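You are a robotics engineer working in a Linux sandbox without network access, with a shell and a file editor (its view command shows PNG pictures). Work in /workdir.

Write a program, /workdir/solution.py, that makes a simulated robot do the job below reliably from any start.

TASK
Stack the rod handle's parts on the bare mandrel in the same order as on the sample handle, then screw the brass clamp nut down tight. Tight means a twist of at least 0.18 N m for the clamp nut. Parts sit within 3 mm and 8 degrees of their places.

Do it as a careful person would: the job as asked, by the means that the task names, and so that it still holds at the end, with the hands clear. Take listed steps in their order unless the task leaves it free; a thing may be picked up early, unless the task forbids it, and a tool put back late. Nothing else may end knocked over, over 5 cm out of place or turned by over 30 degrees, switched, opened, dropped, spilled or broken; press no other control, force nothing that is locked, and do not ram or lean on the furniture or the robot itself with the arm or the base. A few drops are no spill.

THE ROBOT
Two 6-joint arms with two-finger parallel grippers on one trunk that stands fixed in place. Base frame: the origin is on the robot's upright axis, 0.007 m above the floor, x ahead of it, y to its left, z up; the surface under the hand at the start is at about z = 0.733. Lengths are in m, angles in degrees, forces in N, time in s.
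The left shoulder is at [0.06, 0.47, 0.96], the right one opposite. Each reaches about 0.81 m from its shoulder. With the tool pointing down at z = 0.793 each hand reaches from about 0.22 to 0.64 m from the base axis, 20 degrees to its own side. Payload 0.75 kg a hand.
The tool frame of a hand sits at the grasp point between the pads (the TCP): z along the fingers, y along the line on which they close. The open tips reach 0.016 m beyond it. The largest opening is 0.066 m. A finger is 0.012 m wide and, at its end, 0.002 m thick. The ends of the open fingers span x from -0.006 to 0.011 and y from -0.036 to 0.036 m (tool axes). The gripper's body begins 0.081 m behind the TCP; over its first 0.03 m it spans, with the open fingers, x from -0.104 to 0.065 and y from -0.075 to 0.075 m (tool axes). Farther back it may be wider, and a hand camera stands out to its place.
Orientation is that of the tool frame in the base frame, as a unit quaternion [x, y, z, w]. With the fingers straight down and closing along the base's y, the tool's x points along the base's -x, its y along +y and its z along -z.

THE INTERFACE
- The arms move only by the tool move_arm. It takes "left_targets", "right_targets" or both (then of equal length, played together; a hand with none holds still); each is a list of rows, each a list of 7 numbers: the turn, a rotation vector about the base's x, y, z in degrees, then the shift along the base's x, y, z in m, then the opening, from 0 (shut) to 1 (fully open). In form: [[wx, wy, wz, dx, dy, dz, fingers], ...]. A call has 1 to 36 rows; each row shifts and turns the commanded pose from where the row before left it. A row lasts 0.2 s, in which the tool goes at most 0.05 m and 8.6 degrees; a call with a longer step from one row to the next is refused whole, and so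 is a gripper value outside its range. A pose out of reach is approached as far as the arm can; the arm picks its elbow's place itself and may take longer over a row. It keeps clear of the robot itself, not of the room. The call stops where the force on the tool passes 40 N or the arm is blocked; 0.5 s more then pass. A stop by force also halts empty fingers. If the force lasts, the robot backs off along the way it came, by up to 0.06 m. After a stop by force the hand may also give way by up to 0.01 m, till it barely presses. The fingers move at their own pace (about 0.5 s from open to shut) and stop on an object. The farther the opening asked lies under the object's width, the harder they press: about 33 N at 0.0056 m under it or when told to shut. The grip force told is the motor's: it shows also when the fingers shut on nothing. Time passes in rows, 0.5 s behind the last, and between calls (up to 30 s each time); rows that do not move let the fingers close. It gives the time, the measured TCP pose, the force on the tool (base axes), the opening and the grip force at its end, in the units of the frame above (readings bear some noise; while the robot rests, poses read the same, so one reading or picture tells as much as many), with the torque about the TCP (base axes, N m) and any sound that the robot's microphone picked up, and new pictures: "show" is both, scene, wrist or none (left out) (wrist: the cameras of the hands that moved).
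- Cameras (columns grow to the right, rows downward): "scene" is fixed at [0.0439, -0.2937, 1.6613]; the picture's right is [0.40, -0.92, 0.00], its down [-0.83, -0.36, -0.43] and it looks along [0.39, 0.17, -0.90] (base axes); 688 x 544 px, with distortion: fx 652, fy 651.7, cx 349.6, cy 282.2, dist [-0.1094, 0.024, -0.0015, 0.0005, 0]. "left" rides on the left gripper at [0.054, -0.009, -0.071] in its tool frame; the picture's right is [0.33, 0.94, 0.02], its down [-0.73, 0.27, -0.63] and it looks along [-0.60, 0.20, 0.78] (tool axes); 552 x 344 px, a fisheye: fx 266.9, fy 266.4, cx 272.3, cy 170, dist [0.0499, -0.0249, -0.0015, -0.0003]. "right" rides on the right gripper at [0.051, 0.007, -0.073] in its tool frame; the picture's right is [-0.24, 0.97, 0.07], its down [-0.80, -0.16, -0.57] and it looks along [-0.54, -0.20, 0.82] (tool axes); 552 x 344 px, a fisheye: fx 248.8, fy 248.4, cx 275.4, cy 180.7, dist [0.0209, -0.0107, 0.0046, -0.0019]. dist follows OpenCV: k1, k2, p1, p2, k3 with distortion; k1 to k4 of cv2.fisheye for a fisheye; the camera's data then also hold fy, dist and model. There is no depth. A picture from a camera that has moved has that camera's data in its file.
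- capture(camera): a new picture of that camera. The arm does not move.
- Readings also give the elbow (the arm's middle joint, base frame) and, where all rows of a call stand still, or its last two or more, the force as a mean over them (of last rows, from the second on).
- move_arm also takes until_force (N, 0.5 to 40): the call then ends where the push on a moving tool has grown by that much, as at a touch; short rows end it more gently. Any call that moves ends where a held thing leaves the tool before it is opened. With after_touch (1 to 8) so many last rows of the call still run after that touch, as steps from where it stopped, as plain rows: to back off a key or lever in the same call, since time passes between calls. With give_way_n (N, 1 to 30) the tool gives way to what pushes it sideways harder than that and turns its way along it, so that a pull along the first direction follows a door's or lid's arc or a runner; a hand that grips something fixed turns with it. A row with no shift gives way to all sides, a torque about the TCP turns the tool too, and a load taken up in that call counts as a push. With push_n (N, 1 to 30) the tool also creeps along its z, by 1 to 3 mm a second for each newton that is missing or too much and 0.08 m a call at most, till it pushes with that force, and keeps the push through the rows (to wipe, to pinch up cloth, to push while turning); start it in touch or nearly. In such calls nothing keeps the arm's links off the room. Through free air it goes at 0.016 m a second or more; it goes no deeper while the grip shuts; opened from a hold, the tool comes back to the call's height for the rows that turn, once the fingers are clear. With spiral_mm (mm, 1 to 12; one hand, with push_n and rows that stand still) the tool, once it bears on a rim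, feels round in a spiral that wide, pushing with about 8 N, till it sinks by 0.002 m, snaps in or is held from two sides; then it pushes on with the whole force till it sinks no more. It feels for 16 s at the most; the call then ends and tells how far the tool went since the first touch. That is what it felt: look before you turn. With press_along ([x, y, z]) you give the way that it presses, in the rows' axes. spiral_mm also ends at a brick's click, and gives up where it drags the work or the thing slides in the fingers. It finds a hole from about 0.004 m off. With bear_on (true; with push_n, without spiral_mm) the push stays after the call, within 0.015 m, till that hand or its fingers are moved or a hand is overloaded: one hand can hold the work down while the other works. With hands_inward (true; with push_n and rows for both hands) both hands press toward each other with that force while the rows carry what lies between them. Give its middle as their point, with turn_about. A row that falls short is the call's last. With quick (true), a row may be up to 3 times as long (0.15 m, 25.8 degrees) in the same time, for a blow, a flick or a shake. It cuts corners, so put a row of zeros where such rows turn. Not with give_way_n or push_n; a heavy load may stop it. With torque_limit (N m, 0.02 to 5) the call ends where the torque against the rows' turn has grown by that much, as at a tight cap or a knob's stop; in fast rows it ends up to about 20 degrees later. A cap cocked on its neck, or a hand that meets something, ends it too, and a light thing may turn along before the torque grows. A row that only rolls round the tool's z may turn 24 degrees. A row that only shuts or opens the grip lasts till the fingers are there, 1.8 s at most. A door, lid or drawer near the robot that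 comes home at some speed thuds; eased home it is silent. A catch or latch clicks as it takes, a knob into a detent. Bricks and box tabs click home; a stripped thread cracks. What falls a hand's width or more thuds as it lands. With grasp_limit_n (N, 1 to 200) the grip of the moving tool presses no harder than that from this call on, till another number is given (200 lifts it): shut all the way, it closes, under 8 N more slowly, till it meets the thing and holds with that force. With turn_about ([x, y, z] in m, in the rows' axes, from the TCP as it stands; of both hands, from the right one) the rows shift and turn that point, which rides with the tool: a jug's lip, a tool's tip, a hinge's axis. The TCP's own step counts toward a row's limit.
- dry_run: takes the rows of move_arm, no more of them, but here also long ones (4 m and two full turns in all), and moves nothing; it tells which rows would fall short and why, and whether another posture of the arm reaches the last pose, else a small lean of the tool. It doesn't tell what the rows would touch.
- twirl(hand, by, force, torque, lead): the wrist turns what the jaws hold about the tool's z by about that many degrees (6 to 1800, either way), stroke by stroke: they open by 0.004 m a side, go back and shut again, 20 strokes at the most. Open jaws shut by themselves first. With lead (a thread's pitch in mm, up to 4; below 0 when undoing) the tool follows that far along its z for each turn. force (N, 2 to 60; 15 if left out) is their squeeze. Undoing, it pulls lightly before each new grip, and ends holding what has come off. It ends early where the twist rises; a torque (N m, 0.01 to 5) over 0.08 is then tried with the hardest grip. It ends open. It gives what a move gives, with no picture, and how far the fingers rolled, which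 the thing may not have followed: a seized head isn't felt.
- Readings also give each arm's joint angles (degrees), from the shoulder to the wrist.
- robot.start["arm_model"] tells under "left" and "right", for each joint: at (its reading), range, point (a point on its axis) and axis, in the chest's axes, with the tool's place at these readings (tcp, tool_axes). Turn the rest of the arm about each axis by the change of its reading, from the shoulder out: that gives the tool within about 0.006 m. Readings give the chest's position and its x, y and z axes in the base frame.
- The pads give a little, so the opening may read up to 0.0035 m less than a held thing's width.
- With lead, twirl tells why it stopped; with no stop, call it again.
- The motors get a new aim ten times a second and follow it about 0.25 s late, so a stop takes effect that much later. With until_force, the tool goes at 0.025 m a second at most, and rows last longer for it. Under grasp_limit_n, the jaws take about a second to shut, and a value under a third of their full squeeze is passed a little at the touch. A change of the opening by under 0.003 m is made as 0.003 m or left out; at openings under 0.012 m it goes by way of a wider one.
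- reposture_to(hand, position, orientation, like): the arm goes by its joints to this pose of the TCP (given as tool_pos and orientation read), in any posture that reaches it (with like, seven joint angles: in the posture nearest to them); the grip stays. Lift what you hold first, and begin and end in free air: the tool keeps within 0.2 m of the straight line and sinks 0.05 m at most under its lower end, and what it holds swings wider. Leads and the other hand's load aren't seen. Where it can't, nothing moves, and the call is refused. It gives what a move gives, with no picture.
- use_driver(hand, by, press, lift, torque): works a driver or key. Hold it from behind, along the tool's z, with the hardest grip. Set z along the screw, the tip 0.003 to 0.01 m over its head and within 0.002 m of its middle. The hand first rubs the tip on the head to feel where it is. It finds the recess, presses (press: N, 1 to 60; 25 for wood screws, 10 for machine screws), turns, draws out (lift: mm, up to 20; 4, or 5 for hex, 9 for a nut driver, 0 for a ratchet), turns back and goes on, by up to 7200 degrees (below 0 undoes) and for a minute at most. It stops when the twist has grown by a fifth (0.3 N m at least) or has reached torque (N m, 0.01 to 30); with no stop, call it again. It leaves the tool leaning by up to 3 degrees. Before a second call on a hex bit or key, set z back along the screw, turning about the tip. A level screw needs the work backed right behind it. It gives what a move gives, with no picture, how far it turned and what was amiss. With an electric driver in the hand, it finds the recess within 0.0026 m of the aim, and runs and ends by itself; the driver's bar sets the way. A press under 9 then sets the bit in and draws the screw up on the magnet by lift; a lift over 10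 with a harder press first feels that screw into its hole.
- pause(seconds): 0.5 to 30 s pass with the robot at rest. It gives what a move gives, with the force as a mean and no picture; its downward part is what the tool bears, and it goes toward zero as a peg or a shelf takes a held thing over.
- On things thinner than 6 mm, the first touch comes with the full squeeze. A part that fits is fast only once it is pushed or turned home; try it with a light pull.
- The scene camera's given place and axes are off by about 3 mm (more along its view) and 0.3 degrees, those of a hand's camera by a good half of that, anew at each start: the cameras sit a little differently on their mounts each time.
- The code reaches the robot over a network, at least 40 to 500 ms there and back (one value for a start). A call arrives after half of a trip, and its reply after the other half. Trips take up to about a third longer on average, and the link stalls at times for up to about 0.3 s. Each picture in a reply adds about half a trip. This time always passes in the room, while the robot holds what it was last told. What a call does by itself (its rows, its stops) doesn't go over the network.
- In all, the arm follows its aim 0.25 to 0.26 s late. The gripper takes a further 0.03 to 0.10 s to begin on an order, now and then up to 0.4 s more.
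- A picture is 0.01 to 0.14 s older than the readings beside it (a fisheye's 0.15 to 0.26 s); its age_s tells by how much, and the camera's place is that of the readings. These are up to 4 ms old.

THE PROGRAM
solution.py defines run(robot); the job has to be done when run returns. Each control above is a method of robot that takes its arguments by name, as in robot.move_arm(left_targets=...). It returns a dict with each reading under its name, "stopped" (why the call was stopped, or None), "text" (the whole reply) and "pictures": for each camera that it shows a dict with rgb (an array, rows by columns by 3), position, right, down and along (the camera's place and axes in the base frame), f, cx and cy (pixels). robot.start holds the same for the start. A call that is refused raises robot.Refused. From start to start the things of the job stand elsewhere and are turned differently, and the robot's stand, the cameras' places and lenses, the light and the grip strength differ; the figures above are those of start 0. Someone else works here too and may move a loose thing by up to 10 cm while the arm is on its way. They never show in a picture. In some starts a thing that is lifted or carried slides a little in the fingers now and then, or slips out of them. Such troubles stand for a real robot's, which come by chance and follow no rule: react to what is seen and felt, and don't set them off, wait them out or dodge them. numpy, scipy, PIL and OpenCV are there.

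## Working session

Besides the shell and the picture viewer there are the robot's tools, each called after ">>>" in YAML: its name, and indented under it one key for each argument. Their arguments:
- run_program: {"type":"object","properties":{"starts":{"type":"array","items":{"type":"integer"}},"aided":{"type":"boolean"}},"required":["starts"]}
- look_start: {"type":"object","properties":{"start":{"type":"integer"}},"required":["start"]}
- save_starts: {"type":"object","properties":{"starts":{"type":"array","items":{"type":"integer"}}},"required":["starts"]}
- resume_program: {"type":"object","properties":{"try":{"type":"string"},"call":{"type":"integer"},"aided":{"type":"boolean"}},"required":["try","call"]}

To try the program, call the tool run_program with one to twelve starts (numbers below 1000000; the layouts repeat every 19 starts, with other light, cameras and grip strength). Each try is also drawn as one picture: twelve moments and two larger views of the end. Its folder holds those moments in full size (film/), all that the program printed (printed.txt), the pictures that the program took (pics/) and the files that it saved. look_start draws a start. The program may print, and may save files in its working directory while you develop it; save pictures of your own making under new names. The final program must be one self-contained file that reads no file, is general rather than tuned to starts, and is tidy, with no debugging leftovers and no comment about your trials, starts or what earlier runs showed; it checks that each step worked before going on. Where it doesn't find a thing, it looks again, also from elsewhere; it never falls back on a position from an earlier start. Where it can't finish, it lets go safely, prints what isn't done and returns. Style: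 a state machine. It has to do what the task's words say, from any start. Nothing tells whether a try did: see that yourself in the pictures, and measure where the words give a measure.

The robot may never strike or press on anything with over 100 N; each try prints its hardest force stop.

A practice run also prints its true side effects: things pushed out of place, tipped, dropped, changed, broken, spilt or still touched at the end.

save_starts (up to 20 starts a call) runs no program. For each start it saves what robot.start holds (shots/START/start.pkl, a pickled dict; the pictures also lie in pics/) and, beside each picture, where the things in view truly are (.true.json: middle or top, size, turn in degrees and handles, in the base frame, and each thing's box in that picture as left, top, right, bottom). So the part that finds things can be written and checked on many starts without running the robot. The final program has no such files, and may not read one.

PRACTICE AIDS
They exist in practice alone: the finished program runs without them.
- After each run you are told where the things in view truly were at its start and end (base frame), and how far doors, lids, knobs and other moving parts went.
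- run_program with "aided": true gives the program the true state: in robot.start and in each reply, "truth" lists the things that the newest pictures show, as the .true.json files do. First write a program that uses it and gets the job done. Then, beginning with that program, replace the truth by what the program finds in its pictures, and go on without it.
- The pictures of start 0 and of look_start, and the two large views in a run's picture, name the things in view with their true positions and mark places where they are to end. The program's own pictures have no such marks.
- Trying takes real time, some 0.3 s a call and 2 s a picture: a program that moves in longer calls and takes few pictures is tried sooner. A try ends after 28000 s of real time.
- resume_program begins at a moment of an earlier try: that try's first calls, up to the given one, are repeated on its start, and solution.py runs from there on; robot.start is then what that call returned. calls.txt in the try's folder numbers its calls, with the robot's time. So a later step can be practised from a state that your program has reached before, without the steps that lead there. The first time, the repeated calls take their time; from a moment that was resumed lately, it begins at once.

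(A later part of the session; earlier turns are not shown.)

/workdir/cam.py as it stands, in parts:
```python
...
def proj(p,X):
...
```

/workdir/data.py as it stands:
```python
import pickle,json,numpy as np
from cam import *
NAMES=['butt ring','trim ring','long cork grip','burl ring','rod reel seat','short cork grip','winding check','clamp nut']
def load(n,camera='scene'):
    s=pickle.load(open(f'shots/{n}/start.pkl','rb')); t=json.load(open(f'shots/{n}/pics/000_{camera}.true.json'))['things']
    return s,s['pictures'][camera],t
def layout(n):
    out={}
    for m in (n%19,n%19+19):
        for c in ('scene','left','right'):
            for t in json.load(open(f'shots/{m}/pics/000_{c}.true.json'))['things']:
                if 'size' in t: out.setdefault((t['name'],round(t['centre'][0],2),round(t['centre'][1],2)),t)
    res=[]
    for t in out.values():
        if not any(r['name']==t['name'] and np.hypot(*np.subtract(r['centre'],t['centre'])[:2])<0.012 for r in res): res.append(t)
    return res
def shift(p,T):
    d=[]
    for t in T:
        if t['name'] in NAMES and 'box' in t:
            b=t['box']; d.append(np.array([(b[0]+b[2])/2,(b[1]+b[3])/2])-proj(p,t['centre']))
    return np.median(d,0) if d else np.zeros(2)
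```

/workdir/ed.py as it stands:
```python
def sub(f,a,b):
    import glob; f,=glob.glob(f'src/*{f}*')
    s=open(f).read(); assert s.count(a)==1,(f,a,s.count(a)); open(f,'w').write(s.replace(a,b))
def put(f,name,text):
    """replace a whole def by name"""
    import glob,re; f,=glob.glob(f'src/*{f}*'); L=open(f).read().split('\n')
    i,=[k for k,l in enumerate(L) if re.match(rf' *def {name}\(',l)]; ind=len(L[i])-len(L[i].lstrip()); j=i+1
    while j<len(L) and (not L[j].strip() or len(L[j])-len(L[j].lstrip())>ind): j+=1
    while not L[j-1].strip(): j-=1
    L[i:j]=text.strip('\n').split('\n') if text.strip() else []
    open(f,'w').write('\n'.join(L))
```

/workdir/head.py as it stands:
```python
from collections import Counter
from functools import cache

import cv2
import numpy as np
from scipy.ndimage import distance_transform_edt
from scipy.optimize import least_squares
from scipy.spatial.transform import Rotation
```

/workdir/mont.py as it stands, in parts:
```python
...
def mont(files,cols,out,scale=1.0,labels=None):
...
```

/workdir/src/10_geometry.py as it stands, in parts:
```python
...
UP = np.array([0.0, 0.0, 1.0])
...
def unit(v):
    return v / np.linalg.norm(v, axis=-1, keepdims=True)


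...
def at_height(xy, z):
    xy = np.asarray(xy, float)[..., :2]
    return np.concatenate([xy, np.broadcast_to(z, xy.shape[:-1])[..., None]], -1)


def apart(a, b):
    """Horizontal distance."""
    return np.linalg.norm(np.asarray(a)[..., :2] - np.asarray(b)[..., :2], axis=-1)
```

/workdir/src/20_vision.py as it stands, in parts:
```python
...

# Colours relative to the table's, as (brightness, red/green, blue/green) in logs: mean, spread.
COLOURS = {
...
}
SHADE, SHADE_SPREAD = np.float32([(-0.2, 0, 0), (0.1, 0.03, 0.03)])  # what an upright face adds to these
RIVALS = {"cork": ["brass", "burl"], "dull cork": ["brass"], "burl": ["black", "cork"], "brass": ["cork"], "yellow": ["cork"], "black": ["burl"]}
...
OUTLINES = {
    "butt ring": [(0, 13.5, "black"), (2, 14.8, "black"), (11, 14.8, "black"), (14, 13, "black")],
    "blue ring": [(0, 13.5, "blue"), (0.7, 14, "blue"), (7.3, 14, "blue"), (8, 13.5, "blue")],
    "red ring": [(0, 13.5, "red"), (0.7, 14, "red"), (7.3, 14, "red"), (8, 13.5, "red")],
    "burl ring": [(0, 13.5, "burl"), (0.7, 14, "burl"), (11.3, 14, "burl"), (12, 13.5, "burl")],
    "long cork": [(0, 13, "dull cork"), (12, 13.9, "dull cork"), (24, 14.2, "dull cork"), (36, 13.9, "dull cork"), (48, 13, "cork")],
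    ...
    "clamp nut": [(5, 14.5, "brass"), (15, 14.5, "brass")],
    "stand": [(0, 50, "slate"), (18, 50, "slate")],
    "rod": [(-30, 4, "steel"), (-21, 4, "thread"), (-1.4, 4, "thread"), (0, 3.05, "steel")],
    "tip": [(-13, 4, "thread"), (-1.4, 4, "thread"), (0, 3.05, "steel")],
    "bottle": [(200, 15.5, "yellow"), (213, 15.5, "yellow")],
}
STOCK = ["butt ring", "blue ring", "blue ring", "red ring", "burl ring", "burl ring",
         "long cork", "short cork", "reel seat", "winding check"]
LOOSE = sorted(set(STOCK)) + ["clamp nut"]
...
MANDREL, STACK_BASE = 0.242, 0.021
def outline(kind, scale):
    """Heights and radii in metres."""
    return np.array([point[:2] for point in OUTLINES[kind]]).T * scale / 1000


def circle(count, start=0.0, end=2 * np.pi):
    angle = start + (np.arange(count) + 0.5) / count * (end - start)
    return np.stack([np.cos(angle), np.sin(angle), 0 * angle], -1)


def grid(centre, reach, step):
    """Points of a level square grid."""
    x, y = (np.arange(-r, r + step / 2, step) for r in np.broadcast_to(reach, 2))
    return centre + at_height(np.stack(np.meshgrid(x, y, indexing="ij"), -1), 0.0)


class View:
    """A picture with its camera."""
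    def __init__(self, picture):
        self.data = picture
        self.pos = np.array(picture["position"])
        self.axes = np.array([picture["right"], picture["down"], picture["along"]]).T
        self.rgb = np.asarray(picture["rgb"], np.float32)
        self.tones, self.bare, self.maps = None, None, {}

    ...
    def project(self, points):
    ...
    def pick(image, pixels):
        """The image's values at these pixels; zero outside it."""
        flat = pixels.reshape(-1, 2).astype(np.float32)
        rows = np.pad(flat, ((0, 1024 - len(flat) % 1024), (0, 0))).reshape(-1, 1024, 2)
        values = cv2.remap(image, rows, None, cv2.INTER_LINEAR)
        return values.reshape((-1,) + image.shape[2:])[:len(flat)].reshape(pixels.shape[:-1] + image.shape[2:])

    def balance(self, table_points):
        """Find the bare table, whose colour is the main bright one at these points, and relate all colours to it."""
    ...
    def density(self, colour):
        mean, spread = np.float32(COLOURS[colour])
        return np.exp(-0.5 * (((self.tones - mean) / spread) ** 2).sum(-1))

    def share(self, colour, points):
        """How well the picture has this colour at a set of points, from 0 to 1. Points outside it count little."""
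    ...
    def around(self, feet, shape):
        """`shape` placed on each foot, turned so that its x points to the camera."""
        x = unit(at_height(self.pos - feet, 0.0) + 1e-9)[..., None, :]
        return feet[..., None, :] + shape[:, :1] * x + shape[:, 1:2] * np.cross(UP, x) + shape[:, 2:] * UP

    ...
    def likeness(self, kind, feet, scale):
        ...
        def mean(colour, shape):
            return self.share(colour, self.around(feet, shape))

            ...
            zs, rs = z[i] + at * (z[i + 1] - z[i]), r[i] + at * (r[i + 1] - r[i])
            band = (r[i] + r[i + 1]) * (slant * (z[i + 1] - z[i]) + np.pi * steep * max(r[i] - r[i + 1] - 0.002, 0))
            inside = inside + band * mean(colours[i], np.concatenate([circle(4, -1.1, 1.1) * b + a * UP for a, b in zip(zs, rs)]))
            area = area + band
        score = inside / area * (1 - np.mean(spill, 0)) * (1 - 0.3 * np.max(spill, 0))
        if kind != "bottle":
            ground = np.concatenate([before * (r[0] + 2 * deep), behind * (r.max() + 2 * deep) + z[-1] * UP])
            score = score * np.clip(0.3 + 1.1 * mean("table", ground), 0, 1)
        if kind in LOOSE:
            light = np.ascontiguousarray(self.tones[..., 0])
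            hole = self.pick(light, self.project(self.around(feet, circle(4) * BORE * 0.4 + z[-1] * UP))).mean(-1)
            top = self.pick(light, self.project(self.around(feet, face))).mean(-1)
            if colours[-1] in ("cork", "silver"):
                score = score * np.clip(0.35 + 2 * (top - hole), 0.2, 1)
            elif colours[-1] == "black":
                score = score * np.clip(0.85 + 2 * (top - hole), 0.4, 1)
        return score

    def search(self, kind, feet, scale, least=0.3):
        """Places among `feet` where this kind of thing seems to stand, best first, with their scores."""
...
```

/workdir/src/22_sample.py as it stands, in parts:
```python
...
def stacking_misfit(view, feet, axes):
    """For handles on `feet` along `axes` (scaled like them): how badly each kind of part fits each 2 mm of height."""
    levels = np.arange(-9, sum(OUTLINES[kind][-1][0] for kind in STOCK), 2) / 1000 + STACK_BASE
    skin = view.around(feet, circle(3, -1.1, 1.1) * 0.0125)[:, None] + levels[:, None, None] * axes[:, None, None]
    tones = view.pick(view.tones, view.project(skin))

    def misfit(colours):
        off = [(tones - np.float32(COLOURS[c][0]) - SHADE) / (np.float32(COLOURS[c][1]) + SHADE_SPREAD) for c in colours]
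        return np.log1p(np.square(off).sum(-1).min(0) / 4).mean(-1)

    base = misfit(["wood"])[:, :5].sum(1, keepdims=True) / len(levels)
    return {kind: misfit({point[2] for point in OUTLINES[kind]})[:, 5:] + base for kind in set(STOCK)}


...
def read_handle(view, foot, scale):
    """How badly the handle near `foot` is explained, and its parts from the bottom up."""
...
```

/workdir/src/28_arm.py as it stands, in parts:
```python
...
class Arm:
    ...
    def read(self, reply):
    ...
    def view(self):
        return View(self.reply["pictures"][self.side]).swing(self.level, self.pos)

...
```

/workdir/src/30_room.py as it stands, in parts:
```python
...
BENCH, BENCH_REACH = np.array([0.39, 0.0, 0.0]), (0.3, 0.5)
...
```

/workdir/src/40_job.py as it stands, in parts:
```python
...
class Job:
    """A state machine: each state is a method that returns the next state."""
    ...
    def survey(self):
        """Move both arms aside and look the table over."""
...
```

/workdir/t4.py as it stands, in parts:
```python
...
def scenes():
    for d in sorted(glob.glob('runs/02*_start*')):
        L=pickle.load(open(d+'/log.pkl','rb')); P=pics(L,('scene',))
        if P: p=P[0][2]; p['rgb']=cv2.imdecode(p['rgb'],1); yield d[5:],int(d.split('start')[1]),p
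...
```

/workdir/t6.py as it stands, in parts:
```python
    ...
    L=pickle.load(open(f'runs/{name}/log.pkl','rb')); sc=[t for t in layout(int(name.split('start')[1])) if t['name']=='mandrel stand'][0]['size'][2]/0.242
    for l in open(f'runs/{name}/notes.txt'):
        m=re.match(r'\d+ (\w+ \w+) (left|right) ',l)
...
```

```bash
cd /workdir && python - <<'E'
from ed import *
s=open('src/20_vision.py').read(); a=s.index('# Colours relative'); b=s.index('SHADE, SHADE_SPREAD')
s=s[:a]+'''# Colours as logs of (brightness against the table's, red/green and blue/green against the robot's grey): mean, spread.
COLOURS = {
    "table": ((-0.05, 0.0, 0.0), (0.22, 0.025, 0.03)),
    "black": ((-1.05, 0.0, 0.0), (0.27, 0.04, 0.06)),
    "blue": ((-0.65, -0.6, 0.6), (0.45, 0.22, 0.2)),
    "red": ((-0.85, 1.15, 0.0), (0.45, 0.3, 0.28)),
    "cork": ((0.02, 0.17, -0.32), (0.22, 0.05, 0.07)),
    "dull cork": ((-0.35, 0.185, -0.33), (0.3, 0.05, 0.08)),
    "burl": ((-0.7, 0.215, -0.14), (0.2, 0.05, 0.06)),
    "brass": ((-0.5, 0.21, -0.76), (0.45, 0.07, 0.2)),
    "silver": ((-0.12, 0.0, -0.02), (0.35, 0.03, 0.04)),
    "slate": ((-0.38, -0.05, 0.06), (0.17, 0.03, 0.04)),
    "wood": ((-0.44, 0.19, -0.22), (0.2, 0.045, 0.06)),
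    "yellow": ((-0.1, 0.1, -0.76), (0.28, 0.09, 0.2)),
}
'''+s[b:]
open('src/20_vision.py','w').write(s)
sub('vision','''        return np.exp(-0.5 * (((self.tones - mean) / spread) ** 2).sum(-1))''','''        return np.exp(-0.5 * (((self.tones - mean - self.grey * (colour != "table")) / spread) ** 2).sum(-1))''')
sub('vision','self.tones, self.bare, self.maps = None, None, {}','self.tones, self.bare, self.grey, self.maps = None, None, None, {}')
sub('vision','"stand": [(0, 50, "slate")','"stand": [(0, 50, "black")')
sub('sample','view.project(skin))','view.project(skin)) - view.grey')
E
cat > t.py <<'E'
from data import *; from lib import *; from logs import *; import sys
from multiprocessing import Pool
KIND={'butt ring':'butt ring','long cork grip':'long cork','short cork grip':'short cork','burl ring':'burl ring','rod reel seat':'reel seat','winding check':'winding check','clamp nut':'clamp nut','water bottle':'bottle','trim ring':'trim','mandrel stand':'stand','sample rod handle':'sample'}
class Fake:
    def __init__(s,start,p): s.start=start; s.p=p
    def capture(s,camera): return {'pictures':{'scene':s.p}}
def one(n):
    s,p,T=load(n); j=Job(Fake(s,p)); j.park=lambda a:0; j.setback=lambda r:None
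    j.table=[t for t in T if t['name'] in NAMES][0]['foot_top_z'][0]; j.scale=[t for t in layout(n) if t['name']=='mandrel stand'][0]['size'][2]/0.242; j.order=[1]
    if j.survey() is None: return n,['nostand'],[]
    got=j.things+[('stand',j.stand),('sample',j.sample)]; o=[]; sc=[]
    for t in T:
        k=KIND.get(t['name'])
        if not k: continue
        m=[(kk,f) for kk,f in got if apart(f,t['centre'])<(0.03 if k in('bottle','sample') else 0.018)]
        if not any(kk==k or k=='trim' and kk in('blue ring','red ring') for kk,f in m): o.append(k[:5]+(':'+m[0][0][:5] if m else ''))
        else: sc+=[(kk,s_) for s_,kk,f in j.sightings if f is m[0][1]]
    return n,o,sc
if __name__=='__main__':
    import os; S={}
    for n,o,sc in Pool(2).map(one,sorted(map(int,os.listdir('shots')))):
        if o: print(n,*o,end=' | ')
        for k,v in sc: S.setdefault(k,[]).append(v)
    print(); print({k:np.percentile(v,[0,10,50]).round(2).tolist() for k,v in S.items()})
E
export OMP_NUM_THREADS=1; time python t.py
```

```text
2 bottl | 3 windi | 5 reel  | 6 bottl | 7 bottl | 8 long :short short:long  clamp | 9 butt  reel :butt  trim | 11 butt  | 13 butt  | 14 butt  reel :butt  | 15 bottl | 16 bottl | 18 reel  trim | 19 stand long  burl  bottl | 20 clamp | 21 butt  windi bottl sampl | 22 long  reel  sampl | 23 stand reel  | 25 bottl | 26 butt :reel  reel  | 28 butt :reel  reel :butt  trim | 29 burl  | 30 trim burl  | 31 butt  reel  short | 32 butt  reel  | 33 reel  burl  | 34 short windi | 35 bottl | 36 short | 38 bottl | 
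{'butt ring': [0.51, 0.67, 0.9], 'blue ring': [0.41, 0.76, 0.91], 'long cork': [0.46, 0.69, 0.86], 'burl ring': [0.32, 0.74, 0.88], 'red ring': [0.81, 0.87, 0.92], 'reel seat': [0.49, 0.52, 0.73], 'short cork': [0.46, 0.61, 0.8], 'winding check': [0.55, 0.63, 0.8], 'clamp nut': [0.39, 0.68, 0.91], 'bottle': [0.27, 0.49, 0.66]}
real	1m6.839s
user	1m59.921s
sys	0m10.646s
```

```bash
cd /workdir && cat > t8.py <<'E'
from data import *; from mont import mont; import cv2
F="2 bottl | 3 windi | 5 reel | 6 bottl | 7 bottl | 8 long short clamp | 9 butt reel | 11 butt | 13 butt | 14 butt reel | 15 bottl | 16 bottl | 18 reel | 20 clamp | 21 butt windi | 22 long reel | 25 bottl | 26 butt reel | 28 butt reel | 31 butt reel short | 32 butt reel | 33 reel | 34 short windi | 35 bottl | 36 short | 38 bottl"
ims=[];lab=[]
for e in F.split('|'):
    n,*ks=e.split(); s,p,T=load(int(n))
    for k in ks:
        t=[t for t in T if k in t['name']][0]; c=proj(p,t['centre'] if k!='bottl' else [*t['centre'][:2],t['foot_top_z'][1]])+shift(p,T)
        ims.append(cv2.resize(cv2.getRectSubPix(p['rgb'],(56,56),tuple(map(float,c))),None,fx=2.2,fy=2.2,interpolation=cv2.INTER_CUBIC)[...,::-1]); lab.append(n+k)
mont(ims,10,'v/a.png',1,lab)
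E
python t8.py
```

```text
(no output)
```

View /workdir/v/a.png

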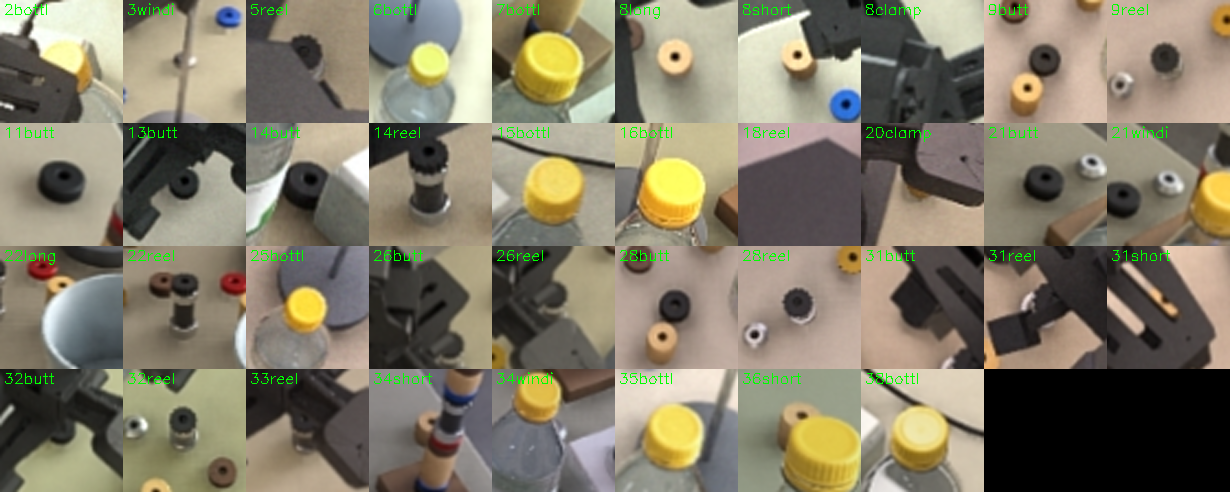

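```bash
cd /workdir && cat > t9.py <<'E'
from data import *; from lib import *; from logs import *; import sys,time
ORDER=['butt ring','blue ring','long cork','burl ring','red ring','reel seat','blue ring','short cork','burl ring','winding check']
def samples():
    import re
    for d in sorted(glob.glob('runs/0[2-9]*_start*/notes.txt')):
        for l in open(d):
            m=re.match(r'(\d+) sample \[(.*?)\]',l)
            if m:
                f=f'v/sample_{d.split("/")[1]}_{m[1]}.pkl'
                if not glob.glob(f):
                    L=pickle.load(open(d.replace('notes.txt','log.pkl'),'rb')); p=list(L[int(m[1])][2]['pictures'].values())[0]; p['rgb']=cv2.imdecode(p['rgb'],1); pickle.dump(p,open(f,'wb'))
                n=int(d.split('start')[1].split('/')[0]); foot=np.array(m[2].split(),float)/1000
                v=View(pickle.load(open(f,'rb'))); v.balance(grid(foot,0.08,0.004))
                yield d.split('/')[1],v,foot,[t for t in layout(n) if t['name']=='mandrel stand'][0]['size'][2]/0.242
if __name__=='__main__':
    print([(t['size'],round(t['foot_top_z'][1]-b['foot_top_z'][0],3)) for n in (0,15,16,3,9) for t in layout(n) for b in layout(n) if t['name']=='lid' and b['name']=='water bottle'])
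    for n in (15,38,7):
        s,p,T=load(n); v=View(p); v.balance(grid(BENCH+0.738*UP,(0.15,0.25),0.01)); b=[t for t in T if t['name']=='water bottle'][0]
        print(n,[(round(s,2),round(apart(f,b['centre'])*1000)) for s,f in v.search('bottle',grid(BENCH+b['foot_top_z'][0]*UP,BENCH_REACH,0.002),0.95,0.1)])
    for name,v,foot,s in samples():
        t=time.time(); m,o=read_handle(v,foot,s); print(name,round(m,2),o==ORDER or [k[:4] for k in o],round(time.time()-t,1),v.grey)
E
python t9.py
```

```text
[([0.032, 0.032, 0.013], 0.216), ([0.032, 0.032, 0.013], 0.217), ([0.032, 0.032, 0.013], 0.217), ([0.032, 0.032, 0.013], 0.217), ([0.032, 0.032, 0.013], 0.216)]
15 [(0.67, 221), (0.6, 13), (0.32, 9), (0.23, 23), (0.18, 18), (0.12, 27)]
38 [(0.61, 265), (0.58, 3), (0.27, 250), (0.23, 303), (0.21, 25), (0.2, 22)]
7 [(0.54, 14), (0.41, 197), (0.27, 30), (0.23, 35), (0.19, 16), (0.18, 30)]
020_start0 0.41 ['long', 'burl', 'red ', 'reel', 'blue', 'blue', 'shor', 'burl', 'wind', 'butt'] 0.8 [-0.    -0.023  0.036]
020_start1 0.42 ['shor', 'burl', 'butt', 'blue', 'wind', 'long', 'burl', 'red ', 'blue', 'reel'] 0.8 [-0.    -0.019  0.086]
020_start8 0.47 ['long', 'burl', 'burl', 'shor', 'red ', 'blue', 'blue', 'wind', 'reel', 'butt'] 0.8 [-0.    -0.016  0.066]
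021_start1 0.37 True 0.8 [-0.    -0.019  0.086]
021_start2 0.47 ['long', 'shor', 'butt', 'blue', 'blue', 'reel', 'burl', 'red ', 'burl', 'wind'] 0.8 [-0.     0.022  0.114]
021_start4 0.38 True 0.9 [-0.    -0.051  0.128]
```

```bash
cd /workdir && export OMP_NUM_THREADS=1 && python - <<'E'
from ed import *
sub('vision','[(200, 15.5, "yellow"), (213, 15.5, "yellow")]','[(203, 16, "yellow"), (216, 16, "yellow")]')
sub('vision','.T * scale / 1000','.T * (1 if kind == "bottle" else scale) / 1000')
E
cat > t8.py <<'E'
from t9 import *; from mont import mont
ims=[];lab=[]
for n in range(39):
    s,p,T=load(n); v=View(p); v.balance(grid(BENCH+0.738*UP,(0.15,0.25),0.01)); b=[t for t in layout(n) if t['name']=='water bottle'][0]
    F=v.search('bottle',grid(BENCH+b['foot_top_z'][0]*UP,BENCH_REACH,0.003),0.95,0.25)
    print(n,*[f"{'*' if apart(f,b['centre'])<0.02 else ''}{s:.2f}" for s,f in F],end='|')
    for s,f in F:
        if apart(f,b['centre'])>0.02 and s>0.35: ims.append(cv2.resize(cv2.getRectSubPix(p['rgb'],(50,50),tuple(map(float,v.project(f+0.216*UP)))),None,fx=2,fy=2)[...,::-1]); lab.append(str(n))
top=np.hstack(ims[:12]); rows=[]
for name,v,foot,s in samples():
    ahead=unit(at_height(foot-v.pos,0.0)); side=np.cross(UP,ahead)
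    P=foot-ahead*0.012+np.arange(-0.04,0.04,0.0008)[:,None,None]*side+np.arange(-0.04,0.28,0.0008)[:,None]*UP
    rows.append(v.pick(v.rgb,v.project(P)).astype(np.uint8)[...,::-1])
im=np.vstack([np.hstack(rows[:3]),np.hstack(rows[3:6])]); cv2.imwrite('v/a.png',np.vstack([np.pad(top,((0,0),(0,im.shape[1]-top.shape[1]),(0,0))),im]))
E
python t8.py
```

```text
0 *0.84 0.44|1 *0.94|2 0.56 *0.47|3 *0.66 0.29|4 *0.90 0.36|5 *0.84 0.53|6 *0.91 0.30|7 *0.75 0.32|8 *0.87|9 *0.85 0.44|10 *0.74 0.34 0.28 0.27|11 *0.60|12 *0.80 0.58|13 *0.90 0.46|14 *0.66 *0.28|15 *0.77 0.54|16 *0.68 0.36|17 *0.91 0.35|18 *0.86 0.46|19 *0.86 0.63|20 *0.73|21 *0.73 0.42|22 *0.52 0.28 0.25|23 *0.89 0.36|24 *0.91 0.46|25 *0.89|26 *0.89 0.61|27 *0.89 0.33 0.31|28 *0.91 0.54|29 *0.92 0.60|30 *0.79 0.49|31 *0.84 0.61|32 *0.88 0.52 0.31 0.27|33 *0.88 0.28|34 *0.82 0.42|35 *0.91|36 *0.72 0.26|37 *0.57 0.27|38 *0.77 0.49|
```

View /workdir/v/a.png

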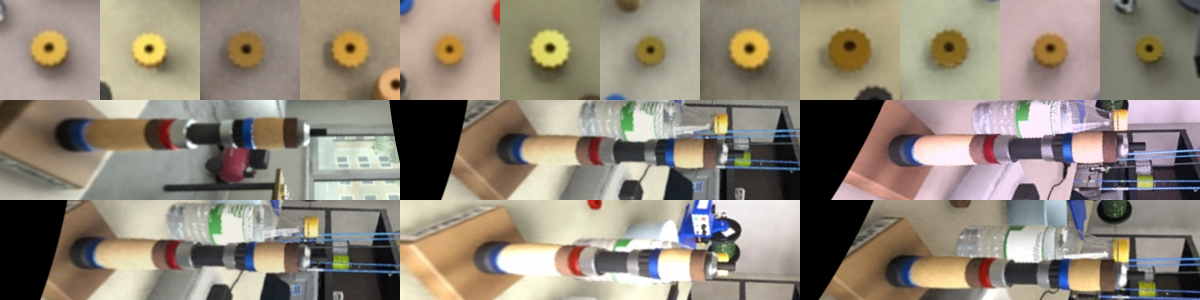

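```bash
cd /workdir && export OMP_NUM_THREADS=1 && cat > src/22_sample.py <<'E'


# ---------------------------------------------------------------- the sample handle


def best_stack(view, feet, axes, spare):
    """Lay the parts end to end along lines up from `feet`, in any order and give or take `spare` mm.

    Returns how well the best stack explains the picture, its line's index, and its parts from the bottom up.
    """
    height = sum(OUTLINES[kind][-1][0] for kind in STOCK)
    levels = np.arange(-spare, height + spare + 1, 2) / 1000 + STACK_BASE
    skin = view.project(view.around(feet, circle(3, -1.1, 1.1) * 0.0125)[:, None] + levels[:, None, None] * axes[:, None, None])
    tones, glare = view.pick(view.tones, skin) - view.grey - SHADE, view.pick(view.rgb, skin).mean(-1) > 232
    misfit = {colour: np.log1p(np.square((tones - mean) / (spread + SHADE_SPREAD)).sum(-1) / 4) for colour, (mean, spread) in COLOURS.items()}
    misfit["cork"][glare] = misfit["silver"][glare] = 0.3
    sums = {kind: np.cumsum(np.min([misfit[point[2]] for point in OUTLINES[kind]], 0).mean(-1) - 0.5, 1, np.float32) for kind in STOCK}

    def options(parts):
        """The ways to begin a stack of `parts`: its cost from each level up, its lowest part, that one's length, the rest."""
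        for kind in sorted(set(parts)):
            rest, usual = parts[:parts.index(kind)] + parts[parts.index(kind) + 1:], OUTLINES[kind][-1][0] / 2
            above = sums[kind] + least(rest)
            for length in {round(usual * k) for k in (0.85, 0.93, 1, 1.07, 1.15)}:
                cost = np.full_like(above, np.inf)
                cost[:, :-length] = above[:, length:] - sums[kind][:, :-length] + 15 * (length / usual - 1) ** 2
                yield cost, kind, length, rest

    @cache
    def least(parts):
        return reduce(np.minimum, (option[0] for option in options(parts))) if parts else 0

    parts, order = tuple(STOCK), []
    costs = least(parts)
    line, level = np.unravel_index(costs.argmin(), costs.shape)
    while parts:
        _, kind, length, parts = min(options(parts), key=lambda option: option[0][line, level])
        order.append(kind)
        level += length
    least.cache_clear()
    return 0.5 - 2 * float(costs.min()) / height, line, order


def find_sample(view, feet, scale):
    """Places among `feet` where a handle seems to stand on a wooden block, with their scores."""
    def wood(feet, count, radius):
        return view.share("wood", view.around(feet, (circle(count, -2.4, 2.4) * radius + STACK_BASE * UP) * scale))

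    feet = feet.reshape(-1, 3)
    feet = feet[wood(feet, 6, 0.025) > 0.3]
    if not len(feet):
        return []
    feet = feet[np.argsort(wood(feet, 16, 0.05) - wood(feet, 16, 0.032))[:200]]
    score, line, _ = best_stack(view, feet, scale * UP[None], 0)
    return [(score, feet[line])]


def read_handle(view, foot, scale):
    """How well the handle near `foot` is explained, and its parts from the bottom up."""
    aside = np.cross(UP, unit(at_height(foot - view.pos, 0.0)))
    shift, lean = grid(np.zeros(3), 0.028, 0.0035).reshape(-1, 3, 1)[:, :2].swapaxes(0, 1)
    score, _, order = best_stack(view, foot + shift * aside, scale * UP + lean * aside, 40)
    return score, order
E
sed -i 's/from functools import cache/from functools import cache, reduce/' head.py
python - <<'E'
from ed import *
sub('vision','''        if kind in LOOSE:
            light''','''        if kind != "stand":
            light''')
sub('vision','''np.clip(0.85 + 2 * (top - hole), 0.4, 1)
''','''np.clip(0.85 + 2 * (top - hole), 0.4, 1)
            elif kind == "bottle":
                score = score * np.clip(1.2 - 3 * (top - hole), 0.2, 1)
''')
E
cat > t8.py <<'E'
from t9 import *; from t4 import scenes
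for name,v,foot,s in samples():
    t=time.time(); m,o=read_handle(v,foot,s); print(name,round(m,2),o==ORDER or [k[:4] for k in o],round(time.time()-t,1), 'aside',round(read_handle(v,foot+np.cross(UP,unit(foot-v.pos))*0.12,s)[0],2))
for name,n,p in list(scenes())+[(n,n,load(n)[1]) for n in range(39)]:
    L=layout(n); t=[x for x in L if x['name']=='sample rod handle']; s=[t for t in L if t['name']=='mandrel stand'][0]['size'][2]/0.242
    v=View(p); v.balance(grid(BENCH+0.738*UP,(0.15,0.25),0.01)); r=find_sample(v,grid(BENCH+t[0]['foot_top_z'][0]*UP,BENCH_REACH,0.002),s)
    print(name,*[f"{sc:.2f}/{apart(f,t[0]['centre'])*1000:.0f}" for sc,f in r],end=' | ')
E
python t8.py
```

```text
020_start0 0.64 ['long', 'burl', 'red ', 'reel', 'blue', 'blue', 'shor', 'burl', 'wind', 'butt'] 0.5 aside 0.26
020_start1 0.64 ['wind', 'shor', 'burl', 'butt', 'blue', 'long', 'burl', 'red ', 'reel', 'blue'] 0.4 aside 0.5
020_start8 0.63 True 0.4 aside 0.51
021_start1 0.66 ['blue', 'long', 'burl', 'red ', 'reel', 'blue', 'shor', 'burl', 'wind', 'butt'] 0.4 aside 0.5
021_start2 0.61 True 0.4 aside 0.52
021_start4 0.66 True 0.4 aside 0.51
020_start0 0.51/20 | 020_start1 0.55/14 | 020_start8 0.45/9 | 021_start1 0.55/14 | Traceback (most recent call last):
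  File "/workdir/t8.py", line 6, in <module>
    v=View(p); v.balance(grid(BENCH+0.738*UP,(0.15,0.25),0.01)); r=find_sample(v,grid(BENCH+t[0]['foot_top_z'][0]*UP,BENCH_REACH,0.002),s)
                                                                                            ~^^^
IndexError: list index out of range
```

```bash
cd /workdir && export OMP_NUM_THREADS=1 && cat > t8.py <<'E'
from t9 import *
np.set_printoptions(precision=2,floatmode='fixed',sign=' ')
# strip coordinates (col,row) read off the picture: butt, blue, cork, burl, red, silver, waist, silver, knurl, blue, cork, burl, check
C=[([72,86,120,152,168,184,204,224,236,249,270,291,304],134,131),([104,118,150,183,196,210,232,252,263,275,295,315,326],149,154),([97,112,145,180,194,208,229,250,260,272,292,311,322],153,146),([82,97,130,163,175,191,214,236,247,259,280,299,311],251-100,255-100),([84,97,130,162,176,190,212,234,245,257,278,299,311],257-100,266-100),([92,108,140,170,184,198,220,243,254,266,287,307,319],272-100,276-100)]
N='butt blue cork burl red silver waist silver knurl blue cork burl check'.split(); T=[]
for (name,v,foot,s),(cols,r0,r1) in zip(samples(),C):
    ahead=unit(at_height(foot-v.pos,0.0)); side=np.cross(UP,ahead); cols=np.array(cols); rows=np.interp(cols,cols[[0,-1]],[r0,r1])-100
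    P=foot-ahead*0.012+(rows*0.0008-0.04)[:,None]*side+(cols*0.0008-0.04)[:,None]*UP
    T.append(v.pick(v.tones,v.project(P))-v.grey)
for n,t in zip(N,np.array(T).swapaxes(0,1)): print(f'{n:7}',t[:,0],t[:,1],t[:,2])
E
python t8.py
```

```text
butt    [-1.64 -1.42 -1.02 -1.21 -0.83 -1.19] [-0.28 -0.00 -0.01 -0.04  0.01  0.01] [ 0.37  0.04  0.04  0.10  0.05  0.05]
blue    [-0.82 -0.98 -0.19 -0.28 -0.17 -0.35] [ 0.16 -0.35 -0.21  0.13 -0.15 -0.19] [-0.06  0.47  0.15 -0.12  0.22  0.45]
cork    [-0.75 -0.05  0.25 -0.08  0.15  0.24] [ 0.23  0.10 -0.05  0.12 -0.04  0.16] [-0.39 -0.22 -0.08 -0.23  0.01 -0.31]
burl    [-1.52 -0.74 -0.38 -0.89 -0.20 -0.48] [ 0.28  0.23  0.22  0.27  0.20  0.23] [-0.17 -0.11 -0.08 -0.06 -0.19 -0.15]
red     [-0.98 -1.13 -0.40 -0.88 -0.65 -1.11] [ 0.71  0.97  0.12  0.33  0.80  1.44] [-0.06  0.09  0.02 -0.00 -0.10 -0.22]
silver  [-0.42 -0.57 -0.63 -1.15 -0.17 -0.26] [ 0.01 -0.00 -0.03 -0.01 -0.01  0.02] [-0.04  0.02  0.02  0.00 -0.00 -0.01]
waist   [-1.44 -1.21 -0.92 -1.30 -0.82 -1.12] [ 0.02 -0.01 -0.05 -0.02 -0.01 -0.03] [-0.05  0.06  0.05  0.04  0.05  0.10]
silver  [-0.43 -0.49 -0.09 -1.18 -0.17 -0.21] [ 0.02 -0.02 -0.04  0.00 -0.02 -0.02] [-0.07  0.02  0.01  0.01  0.01  0.03]
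knurl   [-1.76 -1.35 -0.92 -1.21 -0.87 -1.14] [ 0.05 -0.10 -0.08 -0.53 -0.00 -0.03] [ 0.01  0.22  0.09  0.56  0.03  0.04]
blue    [-0.93 -0.23 -0.04 -0.23 -0.22 -0.60] [-0.53  0.16 -0.02  0.17 -0.16 -0.46] [ 0.61 -0.19 -0.08 -0.26  0.27  0.67]
cork    [-0.51 -0.14  0.06 -0.17  0.13  0.03] [ 0.25  0.15  0.04  0.16 -0.03  0.17] [-0.40 -0.24 -0.18 -0.24 -0.00 -0.35]
burl    [-1.18 -0.85 -0.65 -1.02 -0.37 -0.71] [ 0.28  0.18  0.24  0.05  0.21  0.23] [-0.23 -0.06 -0.08  0.00 -0.19 -0.16]
check   [ 0.13 -0.23  0.04 -1.37 -0.01 -0.07] [ 0.02 -0.01 -0.02 -0.01 -0.03 -0.01] [-0.00  0.00 -0.03  0.00  0.03  0.03]
```

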